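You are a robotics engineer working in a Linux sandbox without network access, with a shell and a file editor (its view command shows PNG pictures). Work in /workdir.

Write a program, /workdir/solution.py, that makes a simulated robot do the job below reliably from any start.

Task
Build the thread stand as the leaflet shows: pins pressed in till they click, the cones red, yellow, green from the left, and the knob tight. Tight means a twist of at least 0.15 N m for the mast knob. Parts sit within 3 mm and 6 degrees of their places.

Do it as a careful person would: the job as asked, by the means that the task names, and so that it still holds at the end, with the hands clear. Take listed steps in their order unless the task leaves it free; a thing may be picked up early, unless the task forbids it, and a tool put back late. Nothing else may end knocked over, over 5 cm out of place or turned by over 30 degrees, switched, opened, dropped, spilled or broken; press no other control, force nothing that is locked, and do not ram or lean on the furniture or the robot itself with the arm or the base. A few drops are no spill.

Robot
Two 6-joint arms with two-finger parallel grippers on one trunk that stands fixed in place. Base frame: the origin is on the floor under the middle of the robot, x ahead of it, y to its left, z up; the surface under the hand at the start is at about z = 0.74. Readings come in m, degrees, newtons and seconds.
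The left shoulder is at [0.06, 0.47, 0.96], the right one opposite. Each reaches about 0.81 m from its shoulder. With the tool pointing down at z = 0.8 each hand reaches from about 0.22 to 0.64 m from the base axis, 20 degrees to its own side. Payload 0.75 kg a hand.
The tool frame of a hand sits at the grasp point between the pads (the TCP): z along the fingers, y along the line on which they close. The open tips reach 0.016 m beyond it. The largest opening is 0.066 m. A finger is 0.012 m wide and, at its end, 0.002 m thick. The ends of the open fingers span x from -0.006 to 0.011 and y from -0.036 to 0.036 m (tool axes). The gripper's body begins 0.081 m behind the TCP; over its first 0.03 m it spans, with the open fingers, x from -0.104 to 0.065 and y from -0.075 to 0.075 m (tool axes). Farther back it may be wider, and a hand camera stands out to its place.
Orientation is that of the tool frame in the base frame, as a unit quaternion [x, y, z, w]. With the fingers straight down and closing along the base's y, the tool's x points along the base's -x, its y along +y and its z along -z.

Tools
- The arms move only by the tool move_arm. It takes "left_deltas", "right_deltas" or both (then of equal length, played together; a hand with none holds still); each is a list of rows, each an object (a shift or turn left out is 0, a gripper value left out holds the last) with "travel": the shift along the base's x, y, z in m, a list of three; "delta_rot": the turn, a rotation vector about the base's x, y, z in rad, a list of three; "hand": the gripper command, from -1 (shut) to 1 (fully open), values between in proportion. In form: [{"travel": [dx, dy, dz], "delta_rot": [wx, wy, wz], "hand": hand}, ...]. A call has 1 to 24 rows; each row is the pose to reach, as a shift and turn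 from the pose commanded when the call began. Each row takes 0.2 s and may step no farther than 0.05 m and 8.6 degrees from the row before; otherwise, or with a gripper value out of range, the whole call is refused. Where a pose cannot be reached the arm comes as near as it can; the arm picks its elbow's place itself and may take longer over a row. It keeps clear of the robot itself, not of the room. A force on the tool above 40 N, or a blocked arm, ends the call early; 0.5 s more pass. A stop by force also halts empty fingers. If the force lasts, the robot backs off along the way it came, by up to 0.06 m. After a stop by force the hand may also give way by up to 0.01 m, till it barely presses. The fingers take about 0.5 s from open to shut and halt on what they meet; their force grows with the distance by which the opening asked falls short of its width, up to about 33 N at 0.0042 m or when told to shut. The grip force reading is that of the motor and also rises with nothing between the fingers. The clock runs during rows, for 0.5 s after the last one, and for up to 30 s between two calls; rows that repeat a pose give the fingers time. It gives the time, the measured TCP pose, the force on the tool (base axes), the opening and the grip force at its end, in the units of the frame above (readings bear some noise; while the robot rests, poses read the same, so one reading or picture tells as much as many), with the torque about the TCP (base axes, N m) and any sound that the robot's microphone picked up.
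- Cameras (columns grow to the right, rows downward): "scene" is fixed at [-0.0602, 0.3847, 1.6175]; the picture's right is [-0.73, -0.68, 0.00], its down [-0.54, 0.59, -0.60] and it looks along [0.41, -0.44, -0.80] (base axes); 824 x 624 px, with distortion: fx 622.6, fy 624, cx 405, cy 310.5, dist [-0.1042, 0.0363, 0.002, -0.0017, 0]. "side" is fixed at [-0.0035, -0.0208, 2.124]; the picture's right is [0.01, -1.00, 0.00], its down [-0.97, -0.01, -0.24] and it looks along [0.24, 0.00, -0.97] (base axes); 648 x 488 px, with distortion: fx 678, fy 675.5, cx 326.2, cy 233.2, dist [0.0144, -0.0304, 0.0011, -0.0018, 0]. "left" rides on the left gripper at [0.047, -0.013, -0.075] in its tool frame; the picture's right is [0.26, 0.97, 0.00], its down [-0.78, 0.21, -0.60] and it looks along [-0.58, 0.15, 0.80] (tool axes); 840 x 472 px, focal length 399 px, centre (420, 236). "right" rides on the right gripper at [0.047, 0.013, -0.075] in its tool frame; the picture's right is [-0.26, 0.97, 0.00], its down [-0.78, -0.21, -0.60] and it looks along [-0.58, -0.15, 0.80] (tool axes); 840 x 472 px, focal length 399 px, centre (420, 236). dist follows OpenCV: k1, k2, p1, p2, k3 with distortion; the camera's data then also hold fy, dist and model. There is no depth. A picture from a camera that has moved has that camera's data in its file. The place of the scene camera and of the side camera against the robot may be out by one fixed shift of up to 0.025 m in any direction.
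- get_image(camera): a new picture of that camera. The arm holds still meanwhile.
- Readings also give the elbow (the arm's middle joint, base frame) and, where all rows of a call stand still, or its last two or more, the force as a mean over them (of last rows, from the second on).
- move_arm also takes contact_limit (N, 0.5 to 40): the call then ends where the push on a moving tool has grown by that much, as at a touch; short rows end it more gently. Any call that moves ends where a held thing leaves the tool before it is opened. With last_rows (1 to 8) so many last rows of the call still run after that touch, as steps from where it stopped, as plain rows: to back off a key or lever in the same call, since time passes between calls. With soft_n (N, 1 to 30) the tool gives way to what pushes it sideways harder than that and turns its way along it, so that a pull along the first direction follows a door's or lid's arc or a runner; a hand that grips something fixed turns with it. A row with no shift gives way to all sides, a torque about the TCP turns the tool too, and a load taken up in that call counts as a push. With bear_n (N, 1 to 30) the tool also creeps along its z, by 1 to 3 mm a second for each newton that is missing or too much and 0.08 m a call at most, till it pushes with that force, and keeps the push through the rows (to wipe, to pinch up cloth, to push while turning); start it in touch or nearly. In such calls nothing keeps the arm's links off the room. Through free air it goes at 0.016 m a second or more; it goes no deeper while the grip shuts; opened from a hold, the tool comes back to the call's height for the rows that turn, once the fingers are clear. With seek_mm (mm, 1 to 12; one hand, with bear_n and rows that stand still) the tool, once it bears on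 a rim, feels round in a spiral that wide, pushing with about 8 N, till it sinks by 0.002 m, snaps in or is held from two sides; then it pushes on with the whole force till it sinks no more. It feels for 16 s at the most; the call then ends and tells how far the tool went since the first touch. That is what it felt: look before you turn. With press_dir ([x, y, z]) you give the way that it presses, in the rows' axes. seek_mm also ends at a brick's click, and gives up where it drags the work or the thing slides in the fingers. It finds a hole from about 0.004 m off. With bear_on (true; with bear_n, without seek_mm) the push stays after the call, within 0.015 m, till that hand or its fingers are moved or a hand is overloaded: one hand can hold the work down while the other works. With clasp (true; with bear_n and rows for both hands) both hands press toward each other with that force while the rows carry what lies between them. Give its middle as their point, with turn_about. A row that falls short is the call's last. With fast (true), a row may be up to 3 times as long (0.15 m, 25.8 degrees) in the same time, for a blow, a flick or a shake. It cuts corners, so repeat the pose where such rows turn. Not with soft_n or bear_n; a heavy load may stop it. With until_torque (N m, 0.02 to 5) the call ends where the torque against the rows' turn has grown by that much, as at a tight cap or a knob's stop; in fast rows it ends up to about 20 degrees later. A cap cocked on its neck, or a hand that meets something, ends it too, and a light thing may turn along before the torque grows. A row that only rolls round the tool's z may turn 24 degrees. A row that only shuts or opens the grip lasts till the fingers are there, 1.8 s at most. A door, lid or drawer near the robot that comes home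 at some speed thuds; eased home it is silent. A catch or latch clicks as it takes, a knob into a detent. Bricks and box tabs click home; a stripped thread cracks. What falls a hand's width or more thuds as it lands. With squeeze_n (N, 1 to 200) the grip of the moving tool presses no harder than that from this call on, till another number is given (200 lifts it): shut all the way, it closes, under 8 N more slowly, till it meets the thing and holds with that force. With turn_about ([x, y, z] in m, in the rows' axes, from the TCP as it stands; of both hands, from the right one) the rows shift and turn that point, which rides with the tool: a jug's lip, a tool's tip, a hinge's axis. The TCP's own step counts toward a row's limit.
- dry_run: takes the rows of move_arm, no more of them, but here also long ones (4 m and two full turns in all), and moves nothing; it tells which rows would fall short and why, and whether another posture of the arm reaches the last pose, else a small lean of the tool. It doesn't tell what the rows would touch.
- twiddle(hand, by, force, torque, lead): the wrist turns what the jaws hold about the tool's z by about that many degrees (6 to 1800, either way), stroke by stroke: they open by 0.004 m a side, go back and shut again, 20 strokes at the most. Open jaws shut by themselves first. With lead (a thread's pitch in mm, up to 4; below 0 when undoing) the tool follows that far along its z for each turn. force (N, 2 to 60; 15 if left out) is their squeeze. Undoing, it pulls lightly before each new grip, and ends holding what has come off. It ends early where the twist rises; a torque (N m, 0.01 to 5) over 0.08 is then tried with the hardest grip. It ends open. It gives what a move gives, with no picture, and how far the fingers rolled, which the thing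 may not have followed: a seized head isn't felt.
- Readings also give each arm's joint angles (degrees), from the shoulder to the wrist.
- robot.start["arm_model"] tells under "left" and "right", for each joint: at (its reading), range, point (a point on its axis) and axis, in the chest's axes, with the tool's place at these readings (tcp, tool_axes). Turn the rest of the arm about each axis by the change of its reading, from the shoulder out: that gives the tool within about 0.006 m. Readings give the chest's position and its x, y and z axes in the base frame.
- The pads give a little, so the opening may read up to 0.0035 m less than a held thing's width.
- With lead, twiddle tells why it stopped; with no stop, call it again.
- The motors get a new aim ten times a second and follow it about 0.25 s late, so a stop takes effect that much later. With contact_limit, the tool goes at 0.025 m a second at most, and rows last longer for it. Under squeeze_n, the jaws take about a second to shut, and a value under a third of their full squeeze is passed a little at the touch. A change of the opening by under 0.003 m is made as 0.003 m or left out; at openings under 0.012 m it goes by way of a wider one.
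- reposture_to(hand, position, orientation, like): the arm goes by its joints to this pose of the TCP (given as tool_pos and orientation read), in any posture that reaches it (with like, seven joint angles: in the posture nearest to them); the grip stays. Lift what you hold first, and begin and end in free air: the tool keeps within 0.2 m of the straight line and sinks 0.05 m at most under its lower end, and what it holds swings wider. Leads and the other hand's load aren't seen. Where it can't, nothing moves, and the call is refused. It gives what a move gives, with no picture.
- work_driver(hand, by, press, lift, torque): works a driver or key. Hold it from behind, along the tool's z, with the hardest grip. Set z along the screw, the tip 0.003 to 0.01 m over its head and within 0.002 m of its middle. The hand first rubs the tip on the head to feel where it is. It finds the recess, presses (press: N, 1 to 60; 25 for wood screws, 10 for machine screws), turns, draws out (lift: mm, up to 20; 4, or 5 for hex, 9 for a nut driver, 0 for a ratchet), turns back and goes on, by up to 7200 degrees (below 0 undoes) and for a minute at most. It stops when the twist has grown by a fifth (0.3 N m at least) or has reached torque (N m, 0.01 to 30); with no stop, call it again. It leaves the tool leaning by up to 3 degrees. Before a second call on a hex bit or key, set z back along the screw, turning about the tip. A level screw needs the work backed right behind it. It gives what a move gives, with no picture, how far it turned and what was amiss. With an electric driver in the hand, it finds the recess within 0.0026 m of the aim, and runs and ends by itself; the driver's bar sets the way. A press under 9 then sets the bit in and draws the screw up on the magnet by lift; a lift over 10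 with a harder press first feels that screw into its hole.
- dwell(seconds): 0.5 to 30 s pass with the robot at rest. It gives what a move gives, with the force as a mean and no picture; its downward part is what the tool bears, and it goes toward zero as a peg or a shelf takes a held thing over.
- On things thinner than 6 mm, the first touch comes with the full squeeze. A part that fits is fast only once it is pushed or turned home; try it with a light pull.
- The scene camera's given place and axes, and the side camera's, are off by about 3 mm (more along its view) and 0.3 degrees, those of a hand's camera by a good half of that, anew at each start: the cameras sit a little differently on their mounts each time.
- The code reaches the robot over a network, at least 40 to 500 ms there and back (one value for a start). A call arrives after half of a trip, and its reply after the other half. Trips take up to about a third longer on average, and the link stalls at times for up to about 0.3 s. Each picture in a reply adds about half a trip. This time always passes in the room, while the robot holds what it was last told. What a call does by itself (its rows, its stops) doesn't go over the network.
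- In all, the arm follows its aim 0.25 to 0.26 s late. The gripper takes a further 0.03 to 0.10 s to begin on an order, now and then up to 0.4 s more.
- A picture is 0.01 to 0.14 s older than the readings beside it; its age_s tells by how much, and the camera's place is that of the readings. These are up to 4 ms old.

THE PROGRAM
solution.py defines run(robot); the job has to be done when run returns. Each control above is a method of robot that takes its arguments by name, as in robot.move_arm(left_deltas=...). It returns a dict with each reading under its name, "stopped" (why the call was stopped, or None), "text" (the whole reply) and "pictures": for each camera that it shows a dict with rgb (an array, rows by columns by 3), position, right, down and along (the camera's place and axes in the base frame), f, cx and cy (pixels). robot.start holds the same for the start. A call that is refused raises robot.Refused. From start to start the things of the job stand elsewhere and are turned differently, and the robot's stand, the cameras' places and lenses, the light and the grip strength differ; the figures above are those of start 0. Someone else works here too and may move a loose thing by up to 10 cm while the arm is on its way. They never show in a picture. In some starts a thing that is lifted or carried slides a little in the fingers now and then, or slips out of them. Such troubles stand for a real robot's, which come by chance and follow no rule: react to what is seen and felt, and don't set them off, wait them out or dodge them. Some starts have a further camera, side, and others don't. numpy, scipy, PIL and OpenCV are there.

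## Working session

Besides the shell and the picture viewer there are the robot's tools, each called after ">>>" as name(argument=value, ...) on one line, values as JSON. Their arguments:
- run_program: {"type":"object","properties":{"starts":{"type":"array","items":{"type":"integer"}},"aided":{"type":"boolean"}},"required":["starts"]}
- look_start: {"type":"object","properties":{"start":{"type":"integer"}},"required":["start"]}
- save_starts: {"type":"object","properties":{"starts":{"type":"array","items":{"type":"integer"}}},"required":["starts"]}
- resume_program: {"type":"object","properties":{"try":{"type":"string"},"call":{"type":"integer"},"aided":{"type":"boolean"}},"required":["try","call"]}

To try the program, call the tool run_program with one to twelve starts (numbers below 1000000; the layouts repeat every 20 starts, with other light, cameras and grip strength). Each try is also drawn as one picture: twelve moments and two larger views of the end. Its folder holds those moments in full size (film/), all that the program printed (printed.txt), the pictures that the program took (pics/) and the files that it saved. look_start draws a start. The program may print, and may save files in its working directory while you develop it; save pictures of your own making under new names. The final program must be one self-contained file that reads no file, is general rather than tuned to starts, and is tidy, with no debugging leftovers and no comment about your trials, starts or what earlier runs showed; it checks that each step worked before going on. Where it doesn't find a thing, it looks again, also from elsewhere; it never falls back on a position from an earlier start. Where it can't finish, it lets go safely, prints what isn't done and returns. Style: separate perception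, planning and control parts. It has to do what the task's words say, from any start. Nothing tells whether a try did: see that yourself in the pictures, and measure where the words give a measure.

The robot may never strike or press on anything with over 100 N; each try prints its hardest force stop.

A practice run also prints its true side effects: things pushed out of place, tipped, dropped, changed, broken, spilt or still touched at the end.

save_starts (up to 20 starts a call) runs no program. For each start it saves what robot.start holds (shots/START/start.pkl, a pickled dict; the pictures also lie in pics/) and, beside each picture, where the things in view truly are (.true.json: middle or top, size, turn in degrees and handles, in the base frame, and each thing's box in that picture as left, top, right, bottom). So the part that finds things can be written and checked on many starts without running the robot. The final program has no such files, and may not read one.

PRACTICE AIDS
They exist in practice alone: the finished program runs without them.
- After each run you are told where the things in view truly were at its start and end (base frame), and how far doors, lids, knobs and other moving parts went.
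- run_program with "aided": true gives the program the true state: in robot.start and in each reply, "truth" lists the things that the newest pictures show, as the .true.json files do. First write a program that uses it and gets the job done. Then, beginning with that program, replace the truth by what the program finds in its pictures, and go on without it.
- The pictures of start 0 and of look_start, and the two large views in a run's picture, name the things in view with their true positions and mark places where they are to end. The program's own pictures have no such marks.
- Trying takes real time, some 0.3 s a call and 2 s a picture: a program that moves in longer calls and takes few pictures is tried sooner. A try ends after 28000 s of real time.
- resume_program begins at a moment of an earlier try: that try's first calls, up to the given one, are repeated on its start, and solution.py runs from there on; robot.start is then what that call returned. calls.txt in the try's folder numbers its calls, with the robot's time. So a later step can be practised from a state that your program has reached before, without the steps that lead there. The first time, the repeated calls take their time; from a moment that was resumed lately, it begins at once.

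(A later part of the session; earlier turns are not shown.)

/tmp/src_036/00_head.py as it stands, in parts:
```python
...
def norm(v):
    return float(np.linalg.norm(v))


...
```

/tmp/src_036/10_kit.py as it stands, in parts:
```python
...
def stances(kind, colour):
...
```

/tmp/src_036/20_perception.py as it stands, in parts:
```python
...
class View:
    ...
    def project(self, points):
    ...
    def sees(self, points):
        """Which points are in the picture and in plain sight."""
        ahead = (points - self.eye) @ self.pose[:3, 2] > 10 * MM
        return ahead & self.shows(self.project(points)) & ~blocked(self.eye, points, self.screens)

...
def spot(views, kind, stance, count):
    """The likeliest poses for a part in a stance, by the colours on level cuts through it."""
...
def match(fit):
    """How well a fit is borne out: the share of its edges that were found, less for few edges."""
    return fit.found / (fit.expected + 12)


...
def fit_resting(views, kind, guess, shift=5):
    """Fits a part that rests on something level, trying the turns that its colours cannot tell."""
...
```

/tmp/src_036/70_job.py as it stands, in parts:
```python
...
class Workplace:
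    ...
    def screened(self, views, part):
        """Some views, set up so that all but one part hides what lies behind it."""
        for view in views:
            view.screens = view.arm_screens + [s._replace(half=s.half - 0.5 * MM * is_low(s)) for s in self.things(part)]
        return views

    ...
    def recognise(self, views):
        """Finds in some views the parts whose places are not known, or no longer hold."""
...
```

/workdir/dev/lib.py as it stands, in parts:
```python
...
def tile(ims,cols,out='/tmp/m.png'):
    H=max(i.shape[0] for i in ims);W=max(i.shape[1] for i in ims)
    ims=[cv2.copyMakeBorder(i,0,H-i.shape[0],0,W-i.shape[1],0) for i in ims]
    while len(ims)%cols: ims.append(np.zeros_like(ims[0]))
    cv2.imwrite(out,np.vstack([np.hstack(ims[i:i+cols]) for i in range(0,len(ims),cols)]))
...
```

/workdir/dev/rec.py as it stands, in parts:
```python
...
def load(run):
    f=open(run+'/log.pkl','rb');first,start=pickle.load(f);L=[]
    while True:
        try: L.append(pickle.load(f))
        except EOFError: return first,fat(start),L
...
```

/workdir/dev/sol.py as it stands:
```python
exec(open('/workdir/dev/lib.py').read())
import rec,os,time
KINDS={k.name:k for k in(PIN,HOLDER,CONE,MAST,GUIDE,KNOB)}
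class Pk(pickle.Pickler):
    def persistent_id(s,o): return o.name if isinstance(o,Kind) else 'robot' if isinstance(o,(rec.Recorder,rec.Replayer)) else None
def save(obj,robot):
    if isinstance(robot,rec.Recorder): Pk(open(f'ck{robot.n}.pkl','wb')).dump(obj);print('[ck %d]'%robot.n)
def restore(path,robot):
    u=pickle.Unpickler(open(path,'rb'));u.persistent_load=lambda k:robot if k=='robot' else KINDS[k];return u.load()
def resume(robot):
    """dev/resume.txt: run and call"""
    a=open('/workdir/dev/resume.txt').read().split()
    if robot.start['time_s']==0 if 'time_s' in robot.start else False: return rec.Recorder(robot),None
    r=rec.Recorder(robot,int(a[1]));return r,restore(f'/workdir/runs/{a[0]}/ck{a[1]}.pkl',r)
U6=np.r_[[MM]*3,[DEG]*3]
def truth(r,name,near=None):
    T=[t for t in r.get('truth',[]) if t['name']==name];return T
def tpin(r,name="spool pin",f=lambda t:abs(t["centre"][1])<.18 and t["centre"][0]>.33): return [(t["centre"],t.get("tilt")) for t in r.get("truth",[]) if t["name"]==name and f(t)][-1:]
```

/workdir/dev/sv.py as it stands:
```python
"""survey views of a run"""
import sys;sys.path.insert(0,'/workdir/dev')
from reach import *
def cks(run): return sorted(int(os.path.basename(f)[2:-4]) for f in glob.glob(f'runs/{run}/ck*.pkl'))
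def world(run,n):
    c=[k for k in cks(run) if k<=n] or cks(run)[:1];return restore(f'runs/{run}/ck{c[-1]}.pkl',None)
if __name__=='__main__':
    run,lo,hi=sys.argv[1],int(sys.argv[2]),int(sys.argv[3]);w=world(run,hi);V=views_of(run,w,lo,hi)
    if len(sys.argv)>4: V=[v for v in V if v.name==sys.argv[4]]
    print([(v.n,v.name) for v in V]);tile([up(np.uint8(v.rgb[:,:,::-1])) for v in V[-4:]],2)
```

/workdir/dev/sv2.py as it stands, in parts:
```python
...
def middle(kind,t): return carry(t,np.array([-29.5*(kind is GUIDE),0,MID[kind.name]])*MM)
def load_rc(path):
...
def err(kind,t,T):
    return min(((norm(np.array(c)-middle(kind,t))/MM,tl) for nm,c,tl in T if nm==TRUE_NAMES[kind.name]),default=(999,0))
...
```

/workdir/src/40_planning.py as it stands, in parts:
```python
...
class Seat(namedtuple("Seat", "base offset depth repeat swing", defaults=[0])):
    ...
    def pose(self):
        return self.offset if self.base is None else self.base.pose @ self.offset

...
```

```bash
cd /workdir; for s in 16 18 19 21; do echo == $s; grep -vE "^      (lower|press)|peck|identify" runs/037_start$s/dbg.txt | awk '/FAULT/{f=1} f' | grep -vE "width|seated|press_on" | cut -c1-210 | uniq | head -42; done
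```

```text
== 16
  FAULT 241 ['snap']
  SETBACK 241 injected drop
   gone? holder 88 183
   found pin 0.66 [ -84.81 -353.61    2.12] 72.83957442884413 s010
  fetch pin right 2.92 2.46 [ 47.88  36.51 102.38 -14.84  74.9   -8.03] [ 67.78  34.39  96.26 -50.59  47.73 102.7 ] 
   sight pin 0.58 54 [ 3.44 -1.79 -0.06 -0.03  0.08 -0.21] [0] s011
  SETBACK 283 the fingers closed to 0 mm on the pin
   gone? holder 101 184
   gone? holder 186 413
   found pin 0.68 [ -87.43 -360.01   -0.57] 88.11890432798467 s012
  make room holder right 0.04 [ -27.05 -340.16   -0.03] [-104. -136.    0.]
   sight holder 0.74 69 [-0.34 -0.26 -0.13 -0.18  0.09  1.28] [0] s013
   sight holder 0.86 129 [-0.17  0.09  0.   -0.33  0.62  0.3 ] [1, 1, 1] s014
   sight holder 0.85 141 [ 0.06  0.49 -0.2  -0.14  0.03  0.05] [1, 1] s015
  make room holder right 0.04 [ -26.87 -270.13   -0.14] [ 104. -132.    0.]
   sight holder 0.65 69 [ 7.01  2.29  0.23  0.08  0.12 -1.42] [1] s016
   sight holder 0.74 126 [-0.27  0.27 -0.46  0.03 -0.08 -1.18] [1, 1, 0] s017
   sight holder 0.81 122 [ 0.48 -0.21 -0.22 -0.63 -0.41 -2.48] [1, 1] s018
  make room holder right 0.01 [ -27.09 -200.36    0.13] [-100.  -84.    0.]
   sight holder 0.73 69 [-0.29 -0.54 -0.08 -0.12  0.14  0.67] [1] s019
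   sight holder 0.84 130 [-0.02  0.22 -0.07  0.    0.3  -0.3 ] [1, 1, 0] s020
   sight holder 0.8 130 [ 0.1   0.74 -0.42  0.63  0.03  0.66] [1, 1] s021
  make room mast right 0.18 [  58.2  -165.79   16.74] [ 92. 107.   7.]
   sight mast 0.71 96 [-0.03  0.05 -0.03  0.27 -0.16 -0.3 ] [1] s022
   sight mast 0.75 200 [-0.8   0.36  0.35  0.7   0.48  0.41] [1, 1, 0] s023
   sight mast 0.88 180 [-0.06 -0.06 -0.53 -0.72 -0.28 -0.27] [1, 1] s024
  SETBACK 484 no hand can bring the pin to its place
  SETBACK 488 no hand can bring the pin to its place
  SETBACK 492 no hand can bring the pin to its place
  SETBACK 496 no hand can bring the pin to its place
  SETBACK 500 no hand can bring the pin to its place
  SETBACK 504 no hand can bring the pin to its place
== 18
  FAULT 60 []
  SETBACK 60 injected drop
   found pin 0.82 [-102.47 -200.      3.6 ] 0.3777520998631354 s002
  fetch pin left 0.71 0.51 [70.59 55.26 47.69  1.1  60.71 -6.72] [ 52.23  21.07 111.47 -18.36  38.18  63.71] 
   sight pin 0.59 58 [ 0.06  0.75 -0.16 -0.23  0.26 -0.  ] [0] s003
   sight pin 0.78 106 [ 1.35  0.44 -0.76  0.41 -0.72  0.01] [1, 1, 0] s004
   sight pin 0.86 119 [ 0.19  0.26  0.92  1.13  0.57 -0.  ] [1, 1] s005
   sight pin 0.8 115 [ 0.16 -0.02 -5.49 -1.95 -2.05 -0.02] [1, 1] s006
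STEP 1 pin 158 268.0
  fetch pin right 0.5 0.36 [ 46.47  12.76 122.35  22.31  41.15 -90.88] [62.54 52.72 49.65 -0.18 61.18  1.48] 
   sight pin 0.8 54 [-0.01  0.22 -0.14 -0.03  0.11  0.  ] [1] s007
   sight pin 0.72 132 [-0.45 -0.4   0.28  0.22  0.4  -0.  ] [1, 1, 1] s008
   sight pin 0.16 104 [ 0.08 -0.13 -1.48  0.6  -4.78 -0.  ] [1, 1] s009
  SETBACK 202 the pin is not where it should be
   found pin 0.75 [-28.79   7.19  21.63] 89.96511254223336 s010
  fetch pin right 0.5 0.36 [ 38.51   7.13 131.02  23.17  40.58 -99.93] [62.53 52.75 49.6  -0.17 61.19  1.49] 
   sight pin 0.8 54 [ 0.61  0.1  -0.17  0.1  -0.15  0.  ] [1] s011
   sight pin 0.75 130 [-1.05  0.08  0.32  0.4   1.19 -0.01] [1, 1, 1] s012
   sight pin 0.73 115 [-0.03  0.11  0.59 -3.5   1.94 -0.  ] [1, 1] s013
   sight pin 0.71 110 [ 0.5  -0.03 -5.54  1.72 -1.79  0.05] [1, 1] s014
STEP 2 pin 315 524.0
  make room green cone left 0.01 [-65.2  185.3    0.36] [-72. 212.   0.]
   sight green cone 0.83 84 [ 0.44 -0.19 -0.21 -0.02 -0.15  0.  ] [1] s015
   sight green cone 0.83 161 [-0.31 -0.19 -0.26 -0.03  0.17 -0.  ] [1, 1, 0] s016
   sight green cone 0.85 128 [ 0.31  0.08  0.11 -0.42 -0.99 -0.  ] [1, 1] s017
  SETBACK 350 no hand can bring the pin to its place
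  SETBACK 354 no hand can bring the pin to its place
  SETBACK 358 no hand can bring the pin to its place
  SETBACK 362 no hand can bring the pin to its place
  SETBACK 366 no hand can bring the pin to its place
  SETBACK 370 no hand can bring the pin to its place
  SETBACK 374 no hand can bring the pin to its place
  SETBACK 378 no hand can bring the pin to its place
== 19
  FAULT 202 ['snap']
  SETBACK 202 injected drop
   found pin 0.78 [-58.91 -49.41   6.63] 90.32404020691452 s010
  SETBACK 234 no hand can bring the pin to its place
  SETBACK 238 no hand can bring the pin to its place
  SETBACK 242 no hand can bring the pin to its place
  SETBACK 246 no hand can bring the pin to its place
  SETBACK 250 no hand can bring the pin to its place
  SETBACK 254 no hand can bring the pin to its place
  SETBACK 258 no hand can bring the pin to its place
== 21
  FAULT 61 []
  SETBACK 61 injected drop
   found pin 0.72 [ -49.81 -180.73    5.94] 90.1892424584291 s002
  fetch pin right 1.15 0.77 [  36.26    8.7   131.2    32.07   40.71 -109.68] [64.97 55.66 45.8  -3.24 54.57  5.16] 
   sight pin 0.79 54 [-0.15  0.12 -0.2  -0.01  0.06  0.  ] [1] s003
   sight pin 0.78 128 [ 0.13 -0.25  0.75  0.36 -0.23  0.  ] [1, 1, 1] s004
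   sight pin 0.75 108 [ 0.08  0.1   1.05 -0.77  0.23  0.  ] [1, 1] s005
   sight pin 0.78 115 [ 0.11  0.1  -5.92  0.61 -0.4   0.  ] [1, 1] s006
STEP 1 pin 166 306.9
  fetch pin right 0.17 0.1 [ 36.6    2.31 136.74  10.89  38.84 -93.19] [60.75 47.85 58.46 -1.22 63.67  0.15] 
   sight pin 0.76 58 [ 0.04  0.22 -0.08  0.07 -0.08  0.  ] [1] s007
   sight pin 0.73 128 [-0.34 -0.23  0.18  0.13  0.3   0.  ] [1, 1, 1] s008
   sight pin 0.81 120 [ 0.13  0.34 -1.01 -1.31  1.07  0.  ] [1, 1] s009
   sight pin 0.72 108 [ 0.02 -0.39 -4.88  3.05 -1.27 -0.03] [1, 1] s010
STEP 2 pin 243 418.8
  make room holder right 0.04 [  10.96 -209.52    0.22] [  20. -292.    0.]
   sight holder 0.7 69 [-0.38 -0.17 -0.16 -0.15  0.21  1.62] [1] s011
   sight holder 0.85 132 [ 0.43 -0.51 -0.32  0.22  0.67  0.43] [1, 1, 0] s012
   sight holder 0.8 130 [-0.03 -0.08 -0.15 -0.25  0.39 -0.28] [1, 0] s013
  make room holder right 0.08 [ -26.9  -270.11   -0.03] [  20. -364.    0.]
   sight holder 0.12 69 [ 1.15 -1.62 -0.01  0.04 -0.01 -0.27] [0] s014
  SETBACK 280 the holder is not where it should be
   found holder 0.89 [   8.63 -207.14    0.18] 0.18361570636373664 s015
  make room holder right 0.17 [   8.63 -207.14    0.18] [ 104. -132.    0.]
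   sight holder 0.73 66 [-0.41  0.28 -0.11  0.27  0.17 -0.8 ] [0] s016
   sight holder 0.79 106 [-0.42 -0.38 -0.4  -0.37 -0.59 -0.17] [1, 1, 0] s017
   sight holder 0.83 135 [ 0.64  0.08 -0.12 -0.44 -0.79 -0.19] [1, 1] s018
  SETBACK 348 no hand can bring the pin to its place
  SETBACK 352 no hand can bring the pin to its place
  SETBACK 356 no hand can bring the pin to its place
  SETBACK 360 no hand can bring the pin to its place
  SETBACK 364 no hand can bring the pin to its place
  SETBACK 368 no hand can bring the pin to its place
  SETBACK 372 no hand can bring the pin to its place
```

```bash
cd /workdir; awk '/STEP 1 /{f=1} /SETBACK 202/{f=0} f' runs/037_start18/dbg.txt | cut -c1-200; sed -n 175,203p runs/037_start18/calls.txt | cut -c1-200; cat dev/trace.py
```

```text
STEP 1 pin 158 268.0
  fetch pin right 0.5 0.36 [ 46.47  12.76 122.35  22.31  41.15 -90.88] [62.54 52.72 49.65 -0.18 61.18  1.48] 
   sight pin 0.8 54 [-0.01  0.22 -0.14 -0.03  0.11  0.  ] [1] s007
   width 0.0106 hold err [ 0.43  0.03  0.86  0.34  0.16 -0.19]
   sight pin 0.72 132 [-0.45 -0.4   0.28  0.22  0.4  -0.  ] [1, 1, 1] s008
    peck [0. 0. 0.] [-0.32 -0.32 13.41] 1.8
      lower 0.0 [-0.23 -0.27 10.87] 2.6 ([0.352, 0.08, 0.808], 1, -150.0)
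      lower 0.0 [ 0.08 -0.12 10.15] 2.9 ([0.352, 0.08, 0.808], 1, -150.0)
      lower 0.6 [ 0.   -0.01  9.49] 4.1 ([0.352, 0.08, 0.807], 1, -150.0)
      lower 1.3 [1.02 1.25 9.03] 6.1 ([0.353, 0.081, 0.807], 2, -151.0)
      lower 2.1 [1.64 2.94 8.5 ] 6.2 ([0.353, 0.081, 0.806], 2, -151.0)
      lower 2.9 [2.19 3.56 7.96] 7.4 ([0.353, 0.082, 0.806], 3, -151.0)
      lower 3.7 [2.09 3.63 5.43] 11.0 ([0.353, 0.082, 0.803], 3, -151.0)
      lower 0.0 [1.03 1.88 5.4 ] 7.9 ([0.353, 0.081, 0.803], 2, -151.0)
      lower 0.5 [0.86 1.54 5.32] 5.8 ([0.353, 0.081, 0.803], 2, -151.0)
      lower 1.5 [0.86 1.54 5.32] 7.2 ([0.353, 0.081, 0.803], 2, -151.0)
      lower 2.5 [1.18 2.17 5.21] 11.4 ([0.353, 0.081, 0.803], 2, -151.0)
   sight pin 0.16 104 [ 0.08 -0.13 -1.48  0.6  -4.78 -0.  ] [1, 1] s009
175 302.5 s move_arm
176 302.6 s get_image
177 308.4 s move_arm
178 312.6 s move_arm
179 312.7 s get_image
180 312.9 s get_image
181 315.5 s move_arm
182 317.3 s move_arm
183 318.3 s move_arm
184 319.3 s move_arm
185 320.3 s move_arm
186 321.4 s move_arm
187 322.4 s move_arm
188 323.4 s move_arm
189 324.4 s move_arm
190 325.4 s move_arm
191 326.4 s move_arm
192 327.4 s move_arm
193 328.4 s move_arm
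194 329.4 s move_arm
195 330.4 s move_arm
196 331.4 s move_arm
197 332.6 s move_arm
198 333.8 s move_arm
199 336.2 s move_arm
200 337.4 s move_arm
201 337.5 s get_image
202 337.8 s get_image
203 340.3 s move_arm
"""RUN lo hi NAME: calls with the truth of the thing nearest to a hand"""
import sys;sys.path.insert(0,'/workdir/dev')
import rec,numpy as np
run,lo,hi,name,hand=sys.argv[1],int(sys.argv[2]),int(sys.argv[3]),sys.argv[4],sys.argv[5]
first,start,L=rec.load('runs/'+run);last=start
for n,nm,a,r in L:
    if 'left_tool_pos' in r: last=r
    if lo<=n<=hi:
        T=[t for t in r.get('truth',[]) if name in t['name']];p=np.array(last[hand+'_tool_pos'])
        t=min(T,key=lambda t:np.linalg.norm(t['centre']-p)) if T else {}
        rows=a.get('left_deltas') or a.get('right_deltas') or []
        print(n,nm[:4],('L' if 'left_deltas' in a else 'R' if 'right_deltas' in a else a.get('camera','')[:1]),len(rows),'%.1f'%last['time_s'],p,last[hand+'_width'],last[hand+'_joint angles'] if len(sys.argv)>6 else last[hand+'_wrist_force'],t.get('centre'),t.get('tilt'),t.get('yaw'),r.get('heard') or '',(r.get('stopped') or '')[:70])
```

View /workdir/runs/037_start18/s008.jpg

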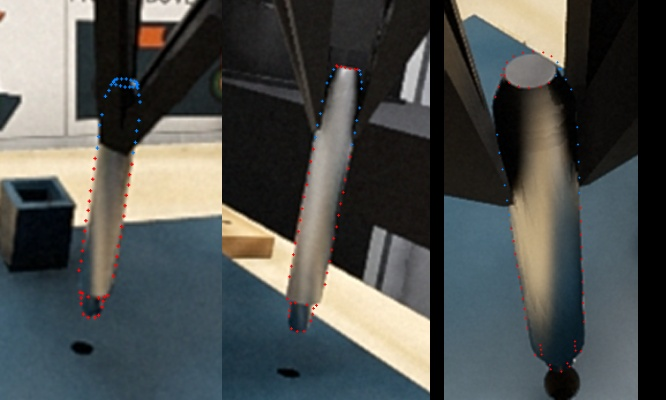

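```bash
cd /workdir; python3 dev/trace.py 037_start18 184 204 pin right | cut -c1-200; python3 - <<'EOF'
import sys;sys.path.insert(0,'/workdir/dev')
import rec,numpy as np
first,start,L=rec.load('runs/037_start18')
for n,nm,a,r in L:
    if 195<=n<=200: print(n,{k:v for k,v in a.items() if 'deltas' not in k},[(np.round(np.array(x.get('travel',[0]))*1e3,1).tolist(),np.round(np.degrees(x.get('delta_rot',[0])),1).tolist(),x.get('hand')) for x in a['right_deltas']][:4], r['right_joint angles'])
EOF
```

```text
184 move R 2 319.3 [0.3491 0.0847 0.8564] 0.0106 [1.2, 0.9, 2.9] [0.352, 0.08, 0.815] 0 -150.0  
185 move R 2 320.3 [0.3488 0.0843 0.8525] 0.0106 [-2.3, -5.1, 1.8] [0.352, 0.08, 0.811] 1 -150.0  
186 move R 2 321.4 [0.3489 0.0844 0.85  ] 0.0106 [-3.2, -6.1, 2.6] [0.352, 0.08, 0.808] 1 -150.0  
187 move R 2 322.4 [0.3492 0.0845 0.8493] 0.0106 [-2.5, -4.0, 2.9] [0.352, 0.08, 0.808] 1 -150.0  
188 move R 2 323.4 [0.3491 0.0846 0.8486] 0.0106 [-4.0, -6.8, 4.1] [0.352, 0.08, 0.807] 1 -150.0  
189 move R 2 324.4 [0.3499 0.0854 0.8482] 0.0106 [-1.3, -3.8, 6.1] [0.353, 0.081, 0.807] 2 -151.0  
190 move R 2 325.4 [0.3503 0.0867 0.8477] 0.0106 [-0.3, -0.1, 6.2] [0.353, 0.081, 0.806] 2 -151.0  
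191 move R 2 326.4 [0.3508 0.0872 0.8471] 0.0106 [-2.3, -3.4, 7.4] [0.353, 0.082, 0.806] 3 -151.0  
192 move R 2 327.4 [0.3507 0.0872 0.8446] 0.0106 [2.6, 6.1, 11.0] [0.353, 0.082, 0.803] 3 -151.0  
193 move R 2 328.4 [0.35   0.0858 0.8446] 0.0106 [0.7, 1.8, 7.9] [0.353, 0.081, 0.803] 2 -151.0  
194 move R 2 329.4 [0.3499 0.0856 0.8445] 0.0106 [1.5, 3.6, 5.8] [0.353, 0.081, 0.803] 2 -151.0  
195 move R 2 330.4 [0.3499 0.0856 0.8445] 0.0106 [-4.0, -7.2, 7.2] [0.353, 0.081, 0.803] 2 -151.0  
196 move R 2 331.4 [0.3501 0.086  0.8444] 0.0106 [3.8, 7.8, 11.4] [0.353, 0.081, 0.803] 2 -151.0  
197 move R 2 332.6 [0.3502 0.0862 0.8477] 0.0106 [2.4, 2.7, 3.5] [0.353, 0.081, 0.806] 2 -152.0  
198 move R 2 333.8 [0.3504 0.0874 0.8478] 0.0256 [0.6, 2.1, 0.1] [0.355, 0.129, 0.771] 90 165.0  
199 move R 9 336.2 [0.3428 0.072  0.912 ] 0.0256 [8.2, 15.7, -2.0] [0.352, 0.165, 0.798] 1 -51.0  
200 move R 2 337.4 [0.3421 0.071  0.9122] 0.0655 [4.3, 8.3, -2.9] [0.352, 0.165, 0.798] 1 -51.0  
201 get_ l 0 337.4 [0.3421 0.071  0.9122] 0.0655 [4.3, 8.3, -2.9] [0.352, 0.165, 0.798] 1 -51.0  
202 get_ r 0 337.4 [0.3421 0.071  0.9122] 0.0655 [4.3, 8.3, -2.9] [0.352, 0.165, 0.798] 1 -51.0  
203 move L 2 340.3 [0.3424 0.0711 0.9131] 0.0655 [4.3, 9.0, -3.2] [0.352, 0.165, 0.798] 1 -51.0  
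204 move L 8 342.5 [0.3423 0.071  0.9139] 0.0655 [3.8, 8.1, -2.6] [0.352, 0.165, 0.798] 1 -51.0  
195 {} [([-0.0, 0.0, -2.2], [0.0, 0.0, 0.0], None), ([-0.0, 0.0, -2.2], [0.0, 0.0, 0.0], None)] [62.4, 52.9, 0.0, 48.2, 0.2, 62.3, 0.9]
196 {} [([-0.0, 0.0, -2.2], [0.0, 0.0, 0.0], None), ([-0.0, 0.0, -2.2], [0.0, 0.0, 0.0], None)] [62.4, 52.9, 0.0, 48.2, 0.2, 62.1, 0.9]
197 {} [([3.8, 5.1, 23.1], [2.0, -1.1, 0.2], None), ([3.8, 5.1, 23.1], [2.0, -1.1, 0.2], None)] [62.4, 52.9, 0.0, 47.6, 0.1, 62.9, 0.9]
198 {'squeeze_n': 200} [([0.0], [0.0], -0.21212121212121204), ([0.0], [0.0], -0.21212121212121204)] [62.4, 52.8, 0.0, 47.7, 0.2, 62.4, 0.9]
199 {} [([-0.5, -0.1, 15.5], [0.7, -0.3, 0.0], None), ([-1.5, -2.1, 22.3], [0.7, -0.3, 0.0], None), ([-3.1, -5.1, 32.4], [0.7, -0.3, 0.0], None), ([-4.7, -8.1, 42.6], [0.6, -0.3, 0.0], None)] [62.4, 45.1, 0.0, 50.0, 0.2, 68.0, 0.9]
200 {'squeeze_n': 200} [([0.0], [0.0], 1.0), ([0.0], [0.0], 1.0)] [62.4, 45.0, 0.0, 50.0, 0.2, 68.4, 0.9]
```

```bash
cd /workdir; cat > dev/ease.py <<'EOF'
import sys;sys.path.insert(0,'/workdir/dev')
import rec,numpy as np,glob
np.set_printoptions(precision=1,suppress=True)
rows=[]
for run in sorted(sum([glob.glob(p) for p in sys.argv[1:]],[])):
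    first,start,L=rec.load(run);M=[c for c in L if c[1]=='move_arm']
    for a,b,c,d in zip(M,M[1:],M[2:],M[3:]):
        for h in('left','right'):
            k=h+'_deltas'
            if all(k in x[2] for x in (a,b,c)) and 'hand' in c[2][k][0] and 'hand' not in b[2][k][0] and a[3][h+'_width']>0.005 and c[3][h+'_width']>a[3][h+'_width']+.008 and a[3][h+'_gripper_force']>8 and len(b[2][k])<=3 and 'until_torque' not in b[2]:
                p=[np.array(x[3][h+'_tool_pos'])*1e3 for x in(a,b,c)];w=a[3][h+'_width']*1e3
                rows.append((round(w),run[5:],b[0],h[0],np.array(b[2][k][-1]['travel'])*1e3,p[1]-p[0],p[2]-p[1],a[3][h+'_wrist_force'][2],b[3][h+'_wrist_force'][2]))
for nm,lo,hi in(('pin',9,12),('mast',12.5,15),('guide',21,25),('knob',26,30),('holder',30.5,36),('cone',40,48)):
    R=[r for r in rows if lo<=r[0]<=hi]
    if not R: continue
    z=np.array([r[5][2] for r in R]);l=np.array([np.hypot(*r[5][:2]) for r in R]);o=np.array([np.hypot(*r[6][:2]) for r in R]);oz=np.array([r[6][2] for r in R])
    print(nm,len(R),'rise pct',np.percentile(z,[10,50,80,90,97,100]),'lat',np.percentile(l,[50,90,100]),'open lat',np.percentile(o,[50,90,100]),'open z',np.percentile(oz,[0,10,50,100]))
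    if nm=='pin':
        for r in sorted(R,key=lambda r:-r[5][2])[:10]: print('   ',*r)
EOF
python3 dev/ease.py 'runs/03[4567]_*'
```

```text
pin 66 rise pct [-0.1  0.1  0.2  0.3  0.5  3.3] lat [0.3 1.1 1.6] open lat [0.5 1.7 2.6] open z [-3.  -0.4  0.1  4.7]
    11 037_start18 197 r [ 3.8  5.1 23.1] [0.1 0.2 3.3] [0.2 1.2 0.1] 11.4 3.5
    11 037_start15 226 r [ 6.3  9.4 30.2] [-0.1  0.   1.1] [1.4 1.2 2.3] 13.8 -4.4
    11 036_start9 162 r [-0.3  3.  13.5] [-0.6 -0.7  0.5] [-0.4 -0.6 -1. ] 6.0 -2.3
    11 036_start12 86 r [ 5.   9.9 35.6] [-0.5 -1.1  0.4] [1.  0.9 0.6] 13.5 -7.8
    10 034_start1 88 r [ 2.3  1.5 11.5] [-0.6 -1.3  0.4] [-0.9  0.7  0.3] 1.1 -2.1
    10 037_start19 87 r [ 4.9  9.9 32.4] [0.1 0.9 0.4] [-0.4  0.9  1.8] 10.6 -2.3
    11 034_start2 90 l [ 3.2 -4.3 13.9] [-0.1  0.   0.3] [0. 0. 0.] 9.8 -2.3
    11 037_start15 59 l [ -1.1   0.9 -12.7] [ 0.4 -1.   0.3] [-0.1  1.1  1.1] -6.0 1.9
    10 037_start18 128 l [ 1.4 -1.2  8.2] [-0.1  0.3  0.3] [ 0.  -0.2  0.1] 8.2 -2.4
    11 037_start18 275 r [ 5.7 10.8 35.4] [ 0.1 -0.2  0.2] [0.9 1.7 0.7] 13.3 -3.4
mast 16 rise pct [-0.   0.1  0.6  0.8  1.   1.1] lat [0.4 0.8 1. ] open lat [0.9 3.5 3.7] open z [-0.5 -0.2  0.2  1.7]
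guide 16 rise pct [-0.   0.1  0.1  0.4  0.5  0.5] lat [0.4 0.7 1.3] open lat [0.4 1.1 1.6] open z [-3.6 -0.8  0.1  0.4]
knob 17 rise pct [-0.2  0.   0.1  0.1  0.2  0.2] lat [0.6 1.2 1.3] open lat [0.4 1.  1.3] open z [-3.7 -1.8 -0.6  0.3]
holder 54 rise pct [0.  0.1 0.2 0.4 1.2 1.9] lat [0.1 0.6 2.3] open lat [0.6 2.  3.5] open z [-0.9 -0.3  0.1  3.1]
cone 49 rise pct [-0.1  0.1  0.2  0.6  1.2  2.4] lat [0.3 0.8 1.3] open lat [0.4 0.9 1.4] open z [-1.5 -0.1  0.1  0.4]
```

```bash
cd /workdir; ls runs/037_start{16,18,19,21}/rc*; cat > /tmp/v.py <<'EOF'
import sys;sys.path.insert(0,'/workdir/dev')
from sv2 import *
ims=[]
for p in sys.argv[1:]:
    w,V,T=load_rc(p)
    pins=[(c,tl) for nm,c,tl in T if nm=='spool pin' and abs(c[2]-.0488)>.004 and abs(c[2]-.0465)>.002];print(p,[(np.round(np.array(c)/MM),tl) for c,tl in pins])
    c=np.array(pins[0][0]);vs=sorted([v for v in V if v.sees(c[None])[0]],key=lambda v:norm(v.eye-c))[:3]
    for v in vs:
        u=v.project(c);im=cv2.copyMakeBorder(np.uint8(v.rgb[:,:,::-1]),150,150,150,150,0);x,y=np.int32(u+150)
        ims.append(up(cv2.resize(im[y-100:y+100,x-120:x+120],None,fx=1.5,fy=1.5,interpolation=cv2.INTER_CUBIC)))
tile(ims,3)
EOF
python3 /tmp/v.py $(ls runs/037_start16/rc2*.pkl | head -1) runs/037_start19/rc2*.pkl runs/037_start21/rc8*.pkl
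```

```text
runs/037_start16/rc272.pkl
runs/037_start16/rc314.pkl
runs/037_start16/rc340.pkl
runs/037_start16/rc43.pkl
runs/037_start18/rc233.pkl
runs/037_start18/rc43.pkl
runs/037_start18/rc91.pkl
runs/037_start19/rc234.pkl
runs/037_start19/rc44.pkl
runs/037_start21/rc311.pkl
runs/037_start21/rc45.pkl
runs/037_start21/rc93.pkl
runs/037_start16/rc272.pkl [(array([ -60., -309.,    6.]), 90)]
runs/037_start19/rc234.pkl [(array([ -77., -295.,   28.]), 75)]Traceback (most recent call last):
  File "/tmp/v.py", line 5, in <module>
    w,V,T=load_rc(p)
          ~~~~~~~^^^
  File "/workdir/dev/sv2.py", line 7, in load_rc
    w,V=restore(path,None)
        ~~~~~~~^^^^^^^^^^^
  File "/workdir/dev/sol.py", line 9, in restore
    u=pickle.Unpickler(open(path,'rb'));u.persistent_load=lambda k:robot if k=='robot' else KINDS[k];return u.load()
                       ~~~~^^^^^^^^^^^
FileNotFoundError: [Errno 2] No such file or directory: 'runs/037_start21/rc8*.pkl'
```

View /tmp/m.png

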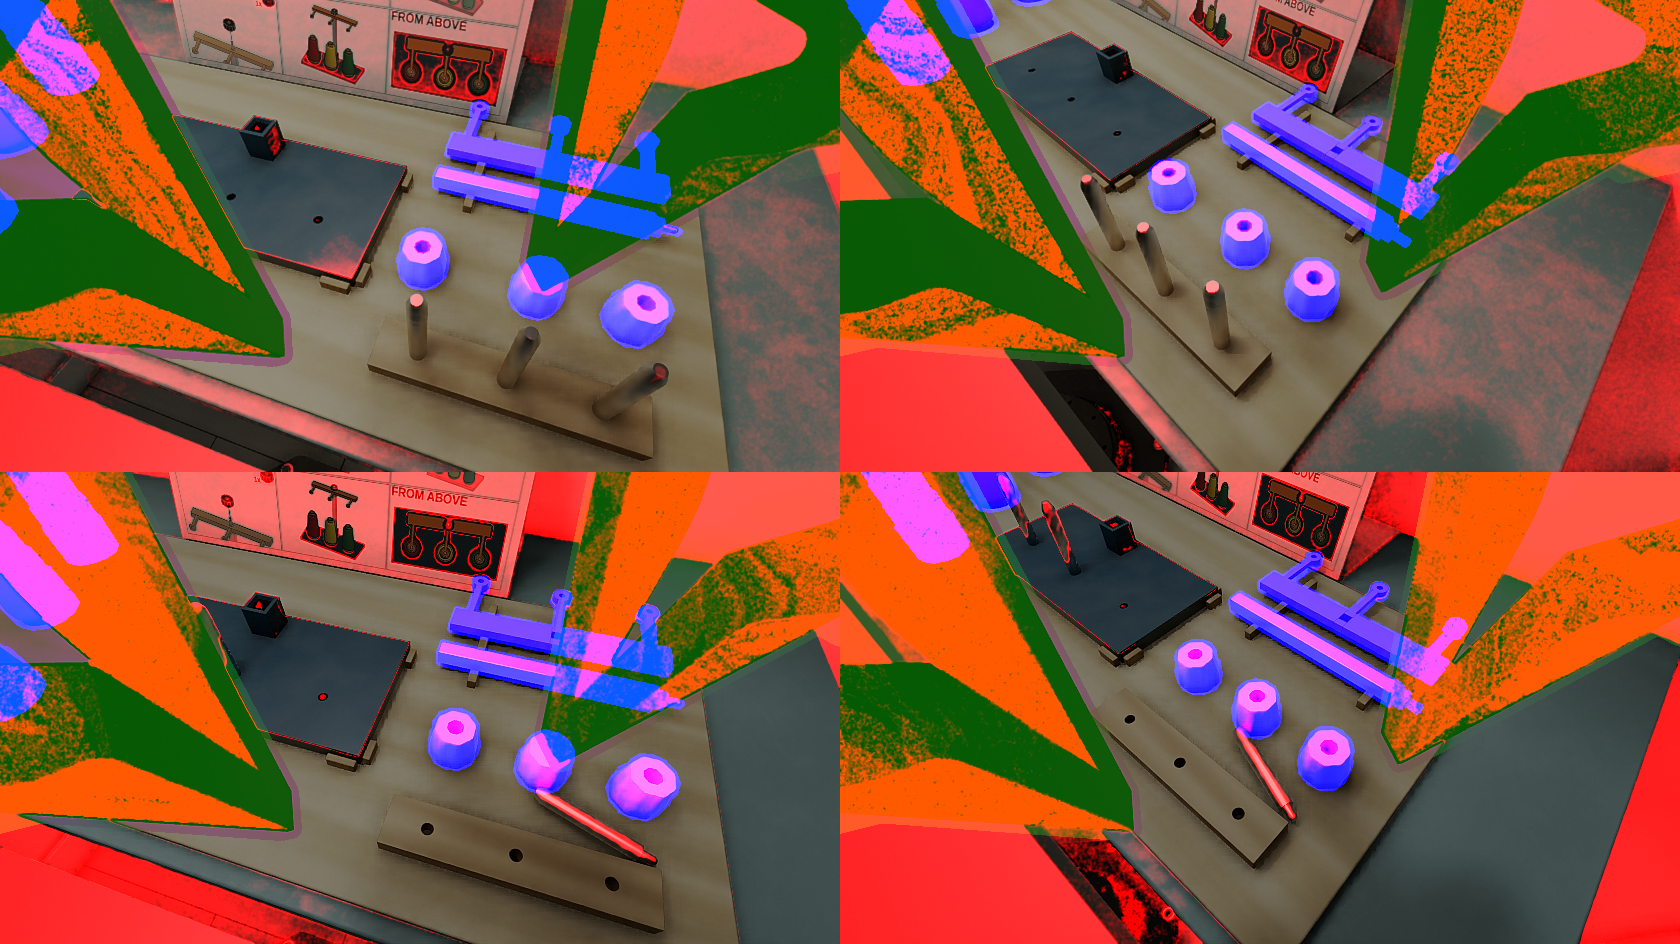

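```bash
cd /workdir; python3 /tmp/v.py runs/037_start16/rc272.pkl runs/037_start19/rc234.pkl runs/037_start21/rc93.pkl; cat dev/sv3.py
```

```text
runs/037_start16/rc272.pkl [(array([ -60., -309.,    6.]), 90)]
runs/037_start19/rc234.pkl [(array([ -77., -295.,   28.]), 75)]
runs/037_start21/rc93.pkl [(array([ -72., -143.,    6.]), 90)]
import sys;sys.path.insert(0,'/workdir/dev')
from sv2 import *
sol.dump_survey=lambda *a:0
if '-v' not in sys.argv: sol.dbg=lambda *a:0
for p in [a for a in sys.argv[1:] if a!='-v']:
    w,V,T=load_rc(p);lost=[q for q in w.parts if q.pose is None];t0=time.time();M={}
    f0=w.identify
    def idf(v,q):
        f=f0(v,q);M[q]=f and match(f);return f
    w.identify=idf;w.recognise(V)
    print(p[5:],'%.0fs'%(time.time()-t0),' '.join(q.name[:3]+(':--' if q.pose is None else ':%.2f/%.1f'%(M[q],err(q.kind,q.pose,T)[0])+(' t%.0f/%s'%(lean(q.pose)/DEG,err(q.kind,q.pose,T)[1]) if q.last_pose is not None else '')) for q in M))
```

View /tmp/m.png

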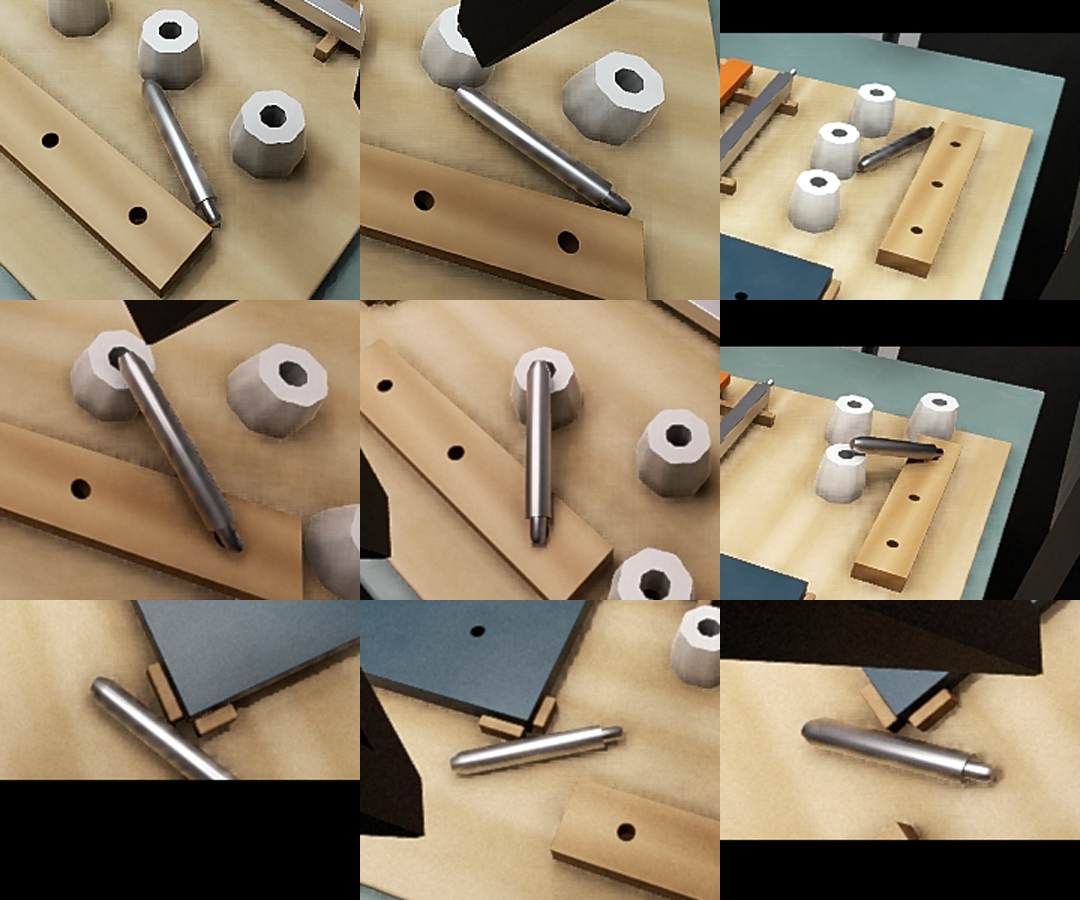

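```bash
cd /workdir; python3 dev/sv3.py -v runs/037_start16/rc272.pkl runs/037_start19/rc234.pkl runs/037_start21/rc93.pkl runs/037_start18/rc233.pkl 2>&1 | cut -c1-400; cat > /tmp/v2.py <<'EOF'
import sys;sys.path.insert(0,'/workdir/dev')
from sv2 import *
import sol
sol.dump_survey=lambda *a:0
w,V,T=load_rc(sys.argv[1]);part=[p for p in w.parts if p.pose is None][0]
f0=w.identify;w.identify=lambda v,q:None;w.recognise(V);w.screened(V,part)
for g in spot(V,PIN,stances(PIN,'grey')[1],8):
    f=fit_resting(V,PIN,g);print(np.round(sol.middle(PIN,g)/MM),g[:3,2],round(err(PIN,g,T)[0]),'->',round(match(f),2),f.expected,np.round(sol.middle(PIN,f.pose)/MM),f.pose[:3,2])
EOF
python3 /tmp/v2.py runs/037_start16/rc272.pkl;python3 /tmp/v2.py runs/037_start19/rc234.pkl
```

```text
   gone? holder 88 183
   identify pin [(0.24, 19), (0.32, 0), (0.27, 0), (0.13, 0), (0.4, 0), (0.36, 0), (0.2, 0), (0.52, 90), (0.32, 0), (0.37, 0), (0.38, 0), (0.31, 0), (0.51, 23), (0.44, 8), (0.66, 73), (0.5, 20), (0.5, 20)]
   found pin 0.66 [ -84.81 -353.61    2.12] 72.83957442884413 None
037_start16/rc272.pkl 82s pin:0.66/14.3 t73/90
   identify pin [(0.39, 7), (0.24, 0), (0.33, 0), (0.27, 0), (0.29, 0), (0.3, 0), (0.16, 0), (0.12, 0), (0.3, 0), (0.33, 90), (0.37, 90), (0.35, 90), (0.3, 0), (0.26, 0), (0.15, 0), (0.36, 0), (0.11, 0), (0.47, 14), (0.47, 17), (0.78, 90), (0.72, 95), (0.51, 13), (0.47, 29)]
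   found pin 0.78 [-58.91 -49.41   6.63] 90.32404020691452 None
037_start19/rc234.pkl 83s pin:0.78/110.2 t90/1
   identify pin [(0.45, 10), (0.43, 0), (0.31, 0), (0.4, 0), (0.35, 0), (0.38, 0), (0.27, 0), (0.72, 90), (0.54, 90), (0.57, 91), (0.47, 90), (0.44, 90), (0.32, 0), (0.35, 0), (0.39, 0), (0.37, 0), (0.2, 0), (0.49, 23), (0.53, 23), (0.7, 81), (0.64, 84), (0.48, 24), (0.46, 20)]
   found pin 0.72 [ -49.81 -180.73    5.94] 90.1892424584291 None
037_start21/rc93.pkl 84s pin:0.72/0.3 t90/90
   identify pin [(0.27, 5), (0.29, 0), (0.27, 0), (0.19, 0), (0.19, 0), (0.25, 0), (0.23, 0), (0.25, 0), (0.75, 90), (0.59, 90), (0.57, 90), (0.47, 90), (0.41, 90), (0.15, 0), (0.25, 0), (0.22, 0), (0.17, 0), (0.14, 0)]
   found pin 0.75 [-28.79   7.19  21.63] 89.96511254223336 None
037_start18/rc233.pkl 17s pin:0.75/0.4 t90/90
   gone? holder 88 183
[ -58. -308.    6.] [-0.42 -0.91  0.  ] 2 -> 0.75 145 [ -60. -308.    6.] [ 0.43  0.9  -0.  ]
[ -64. -320.    6.] [0.42 0.91 0.  ] 11 -> 0.6 154 [ -63. -316.    6.] [ 0.44  0.9  -0.  ]
[ -54. -296.    6.] [-0.42 -0.91  0.  ] 14 -> 0.64 138 [ -56. -299.    6.] [-0.46 -0.89  0.  ]
[ -70. -332.    6.] [0.42 0.91 0.  ] 25 -> 0.52 174 [ -71. -330.    6.] [ 0.49  0.87 -0.  ]
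[ -50. -284.    6.] [-0.34 -0.94  0.  ] 26 -> 0.63 152 [ -50. -288.    6.] [-0.43 -0.9  -0.  ]
[ -74. -344.    6.] [0.42 0.91 0.  ] 37 -> 0.41 184 [ -75. -344.    6.] [-0.45 -0.89 -0.  ]
[-60. -92.  22.] [-0. -1.  0.] 104 -> 0.32 287 [-60. -93.  21.] [ 0.02 -1.   -0.  ]
[ -40. -276.    6.] [-0.5  -0.87  0.  ] 38 -> 0.54 119 [ -38. -278.    6.] [-0.52 -0.86  0.  ]
[-58. -90.  22.] [-0. -1.  0.] 103 -> 0.33 288 [-59. -92.  21.] [ 0. -1. -0.]
[ -58. -101.   22.] [0. 1. 0.] 113 -> 0.37 293 [ -59. -103.   22.] [-0.01  1.   -0.  ]
[ -76. -306.    6.] [0.87 0.5  0.  ] 25 -> 0.51 63 [ -70. -302.    6.] [ 0.84  0.54 -0.  ]
[ -64. -298.    6.] [-0.87 -0.5   0.  ] 26 -> 0.51 63 [ -69. -298.    6.] [0.87 0.5  0.  ]
[ -58. -113.   22.] [0. 1. 0.] 124 -> 0.35 296 [ -59. -110.   21.] [-0.01  1.   -0.  ]
[-60. -78.  22.] [-0. -1.  0.] 93 -> 0.23 270 [-62. -81.  21.] [-0.  1. -0.]
[-160. -313.   -3.] [0. 1. 0.] 91 -> 0.5 109 [-163. -315.   -3.] [-0.08  1.    0.  ]
```

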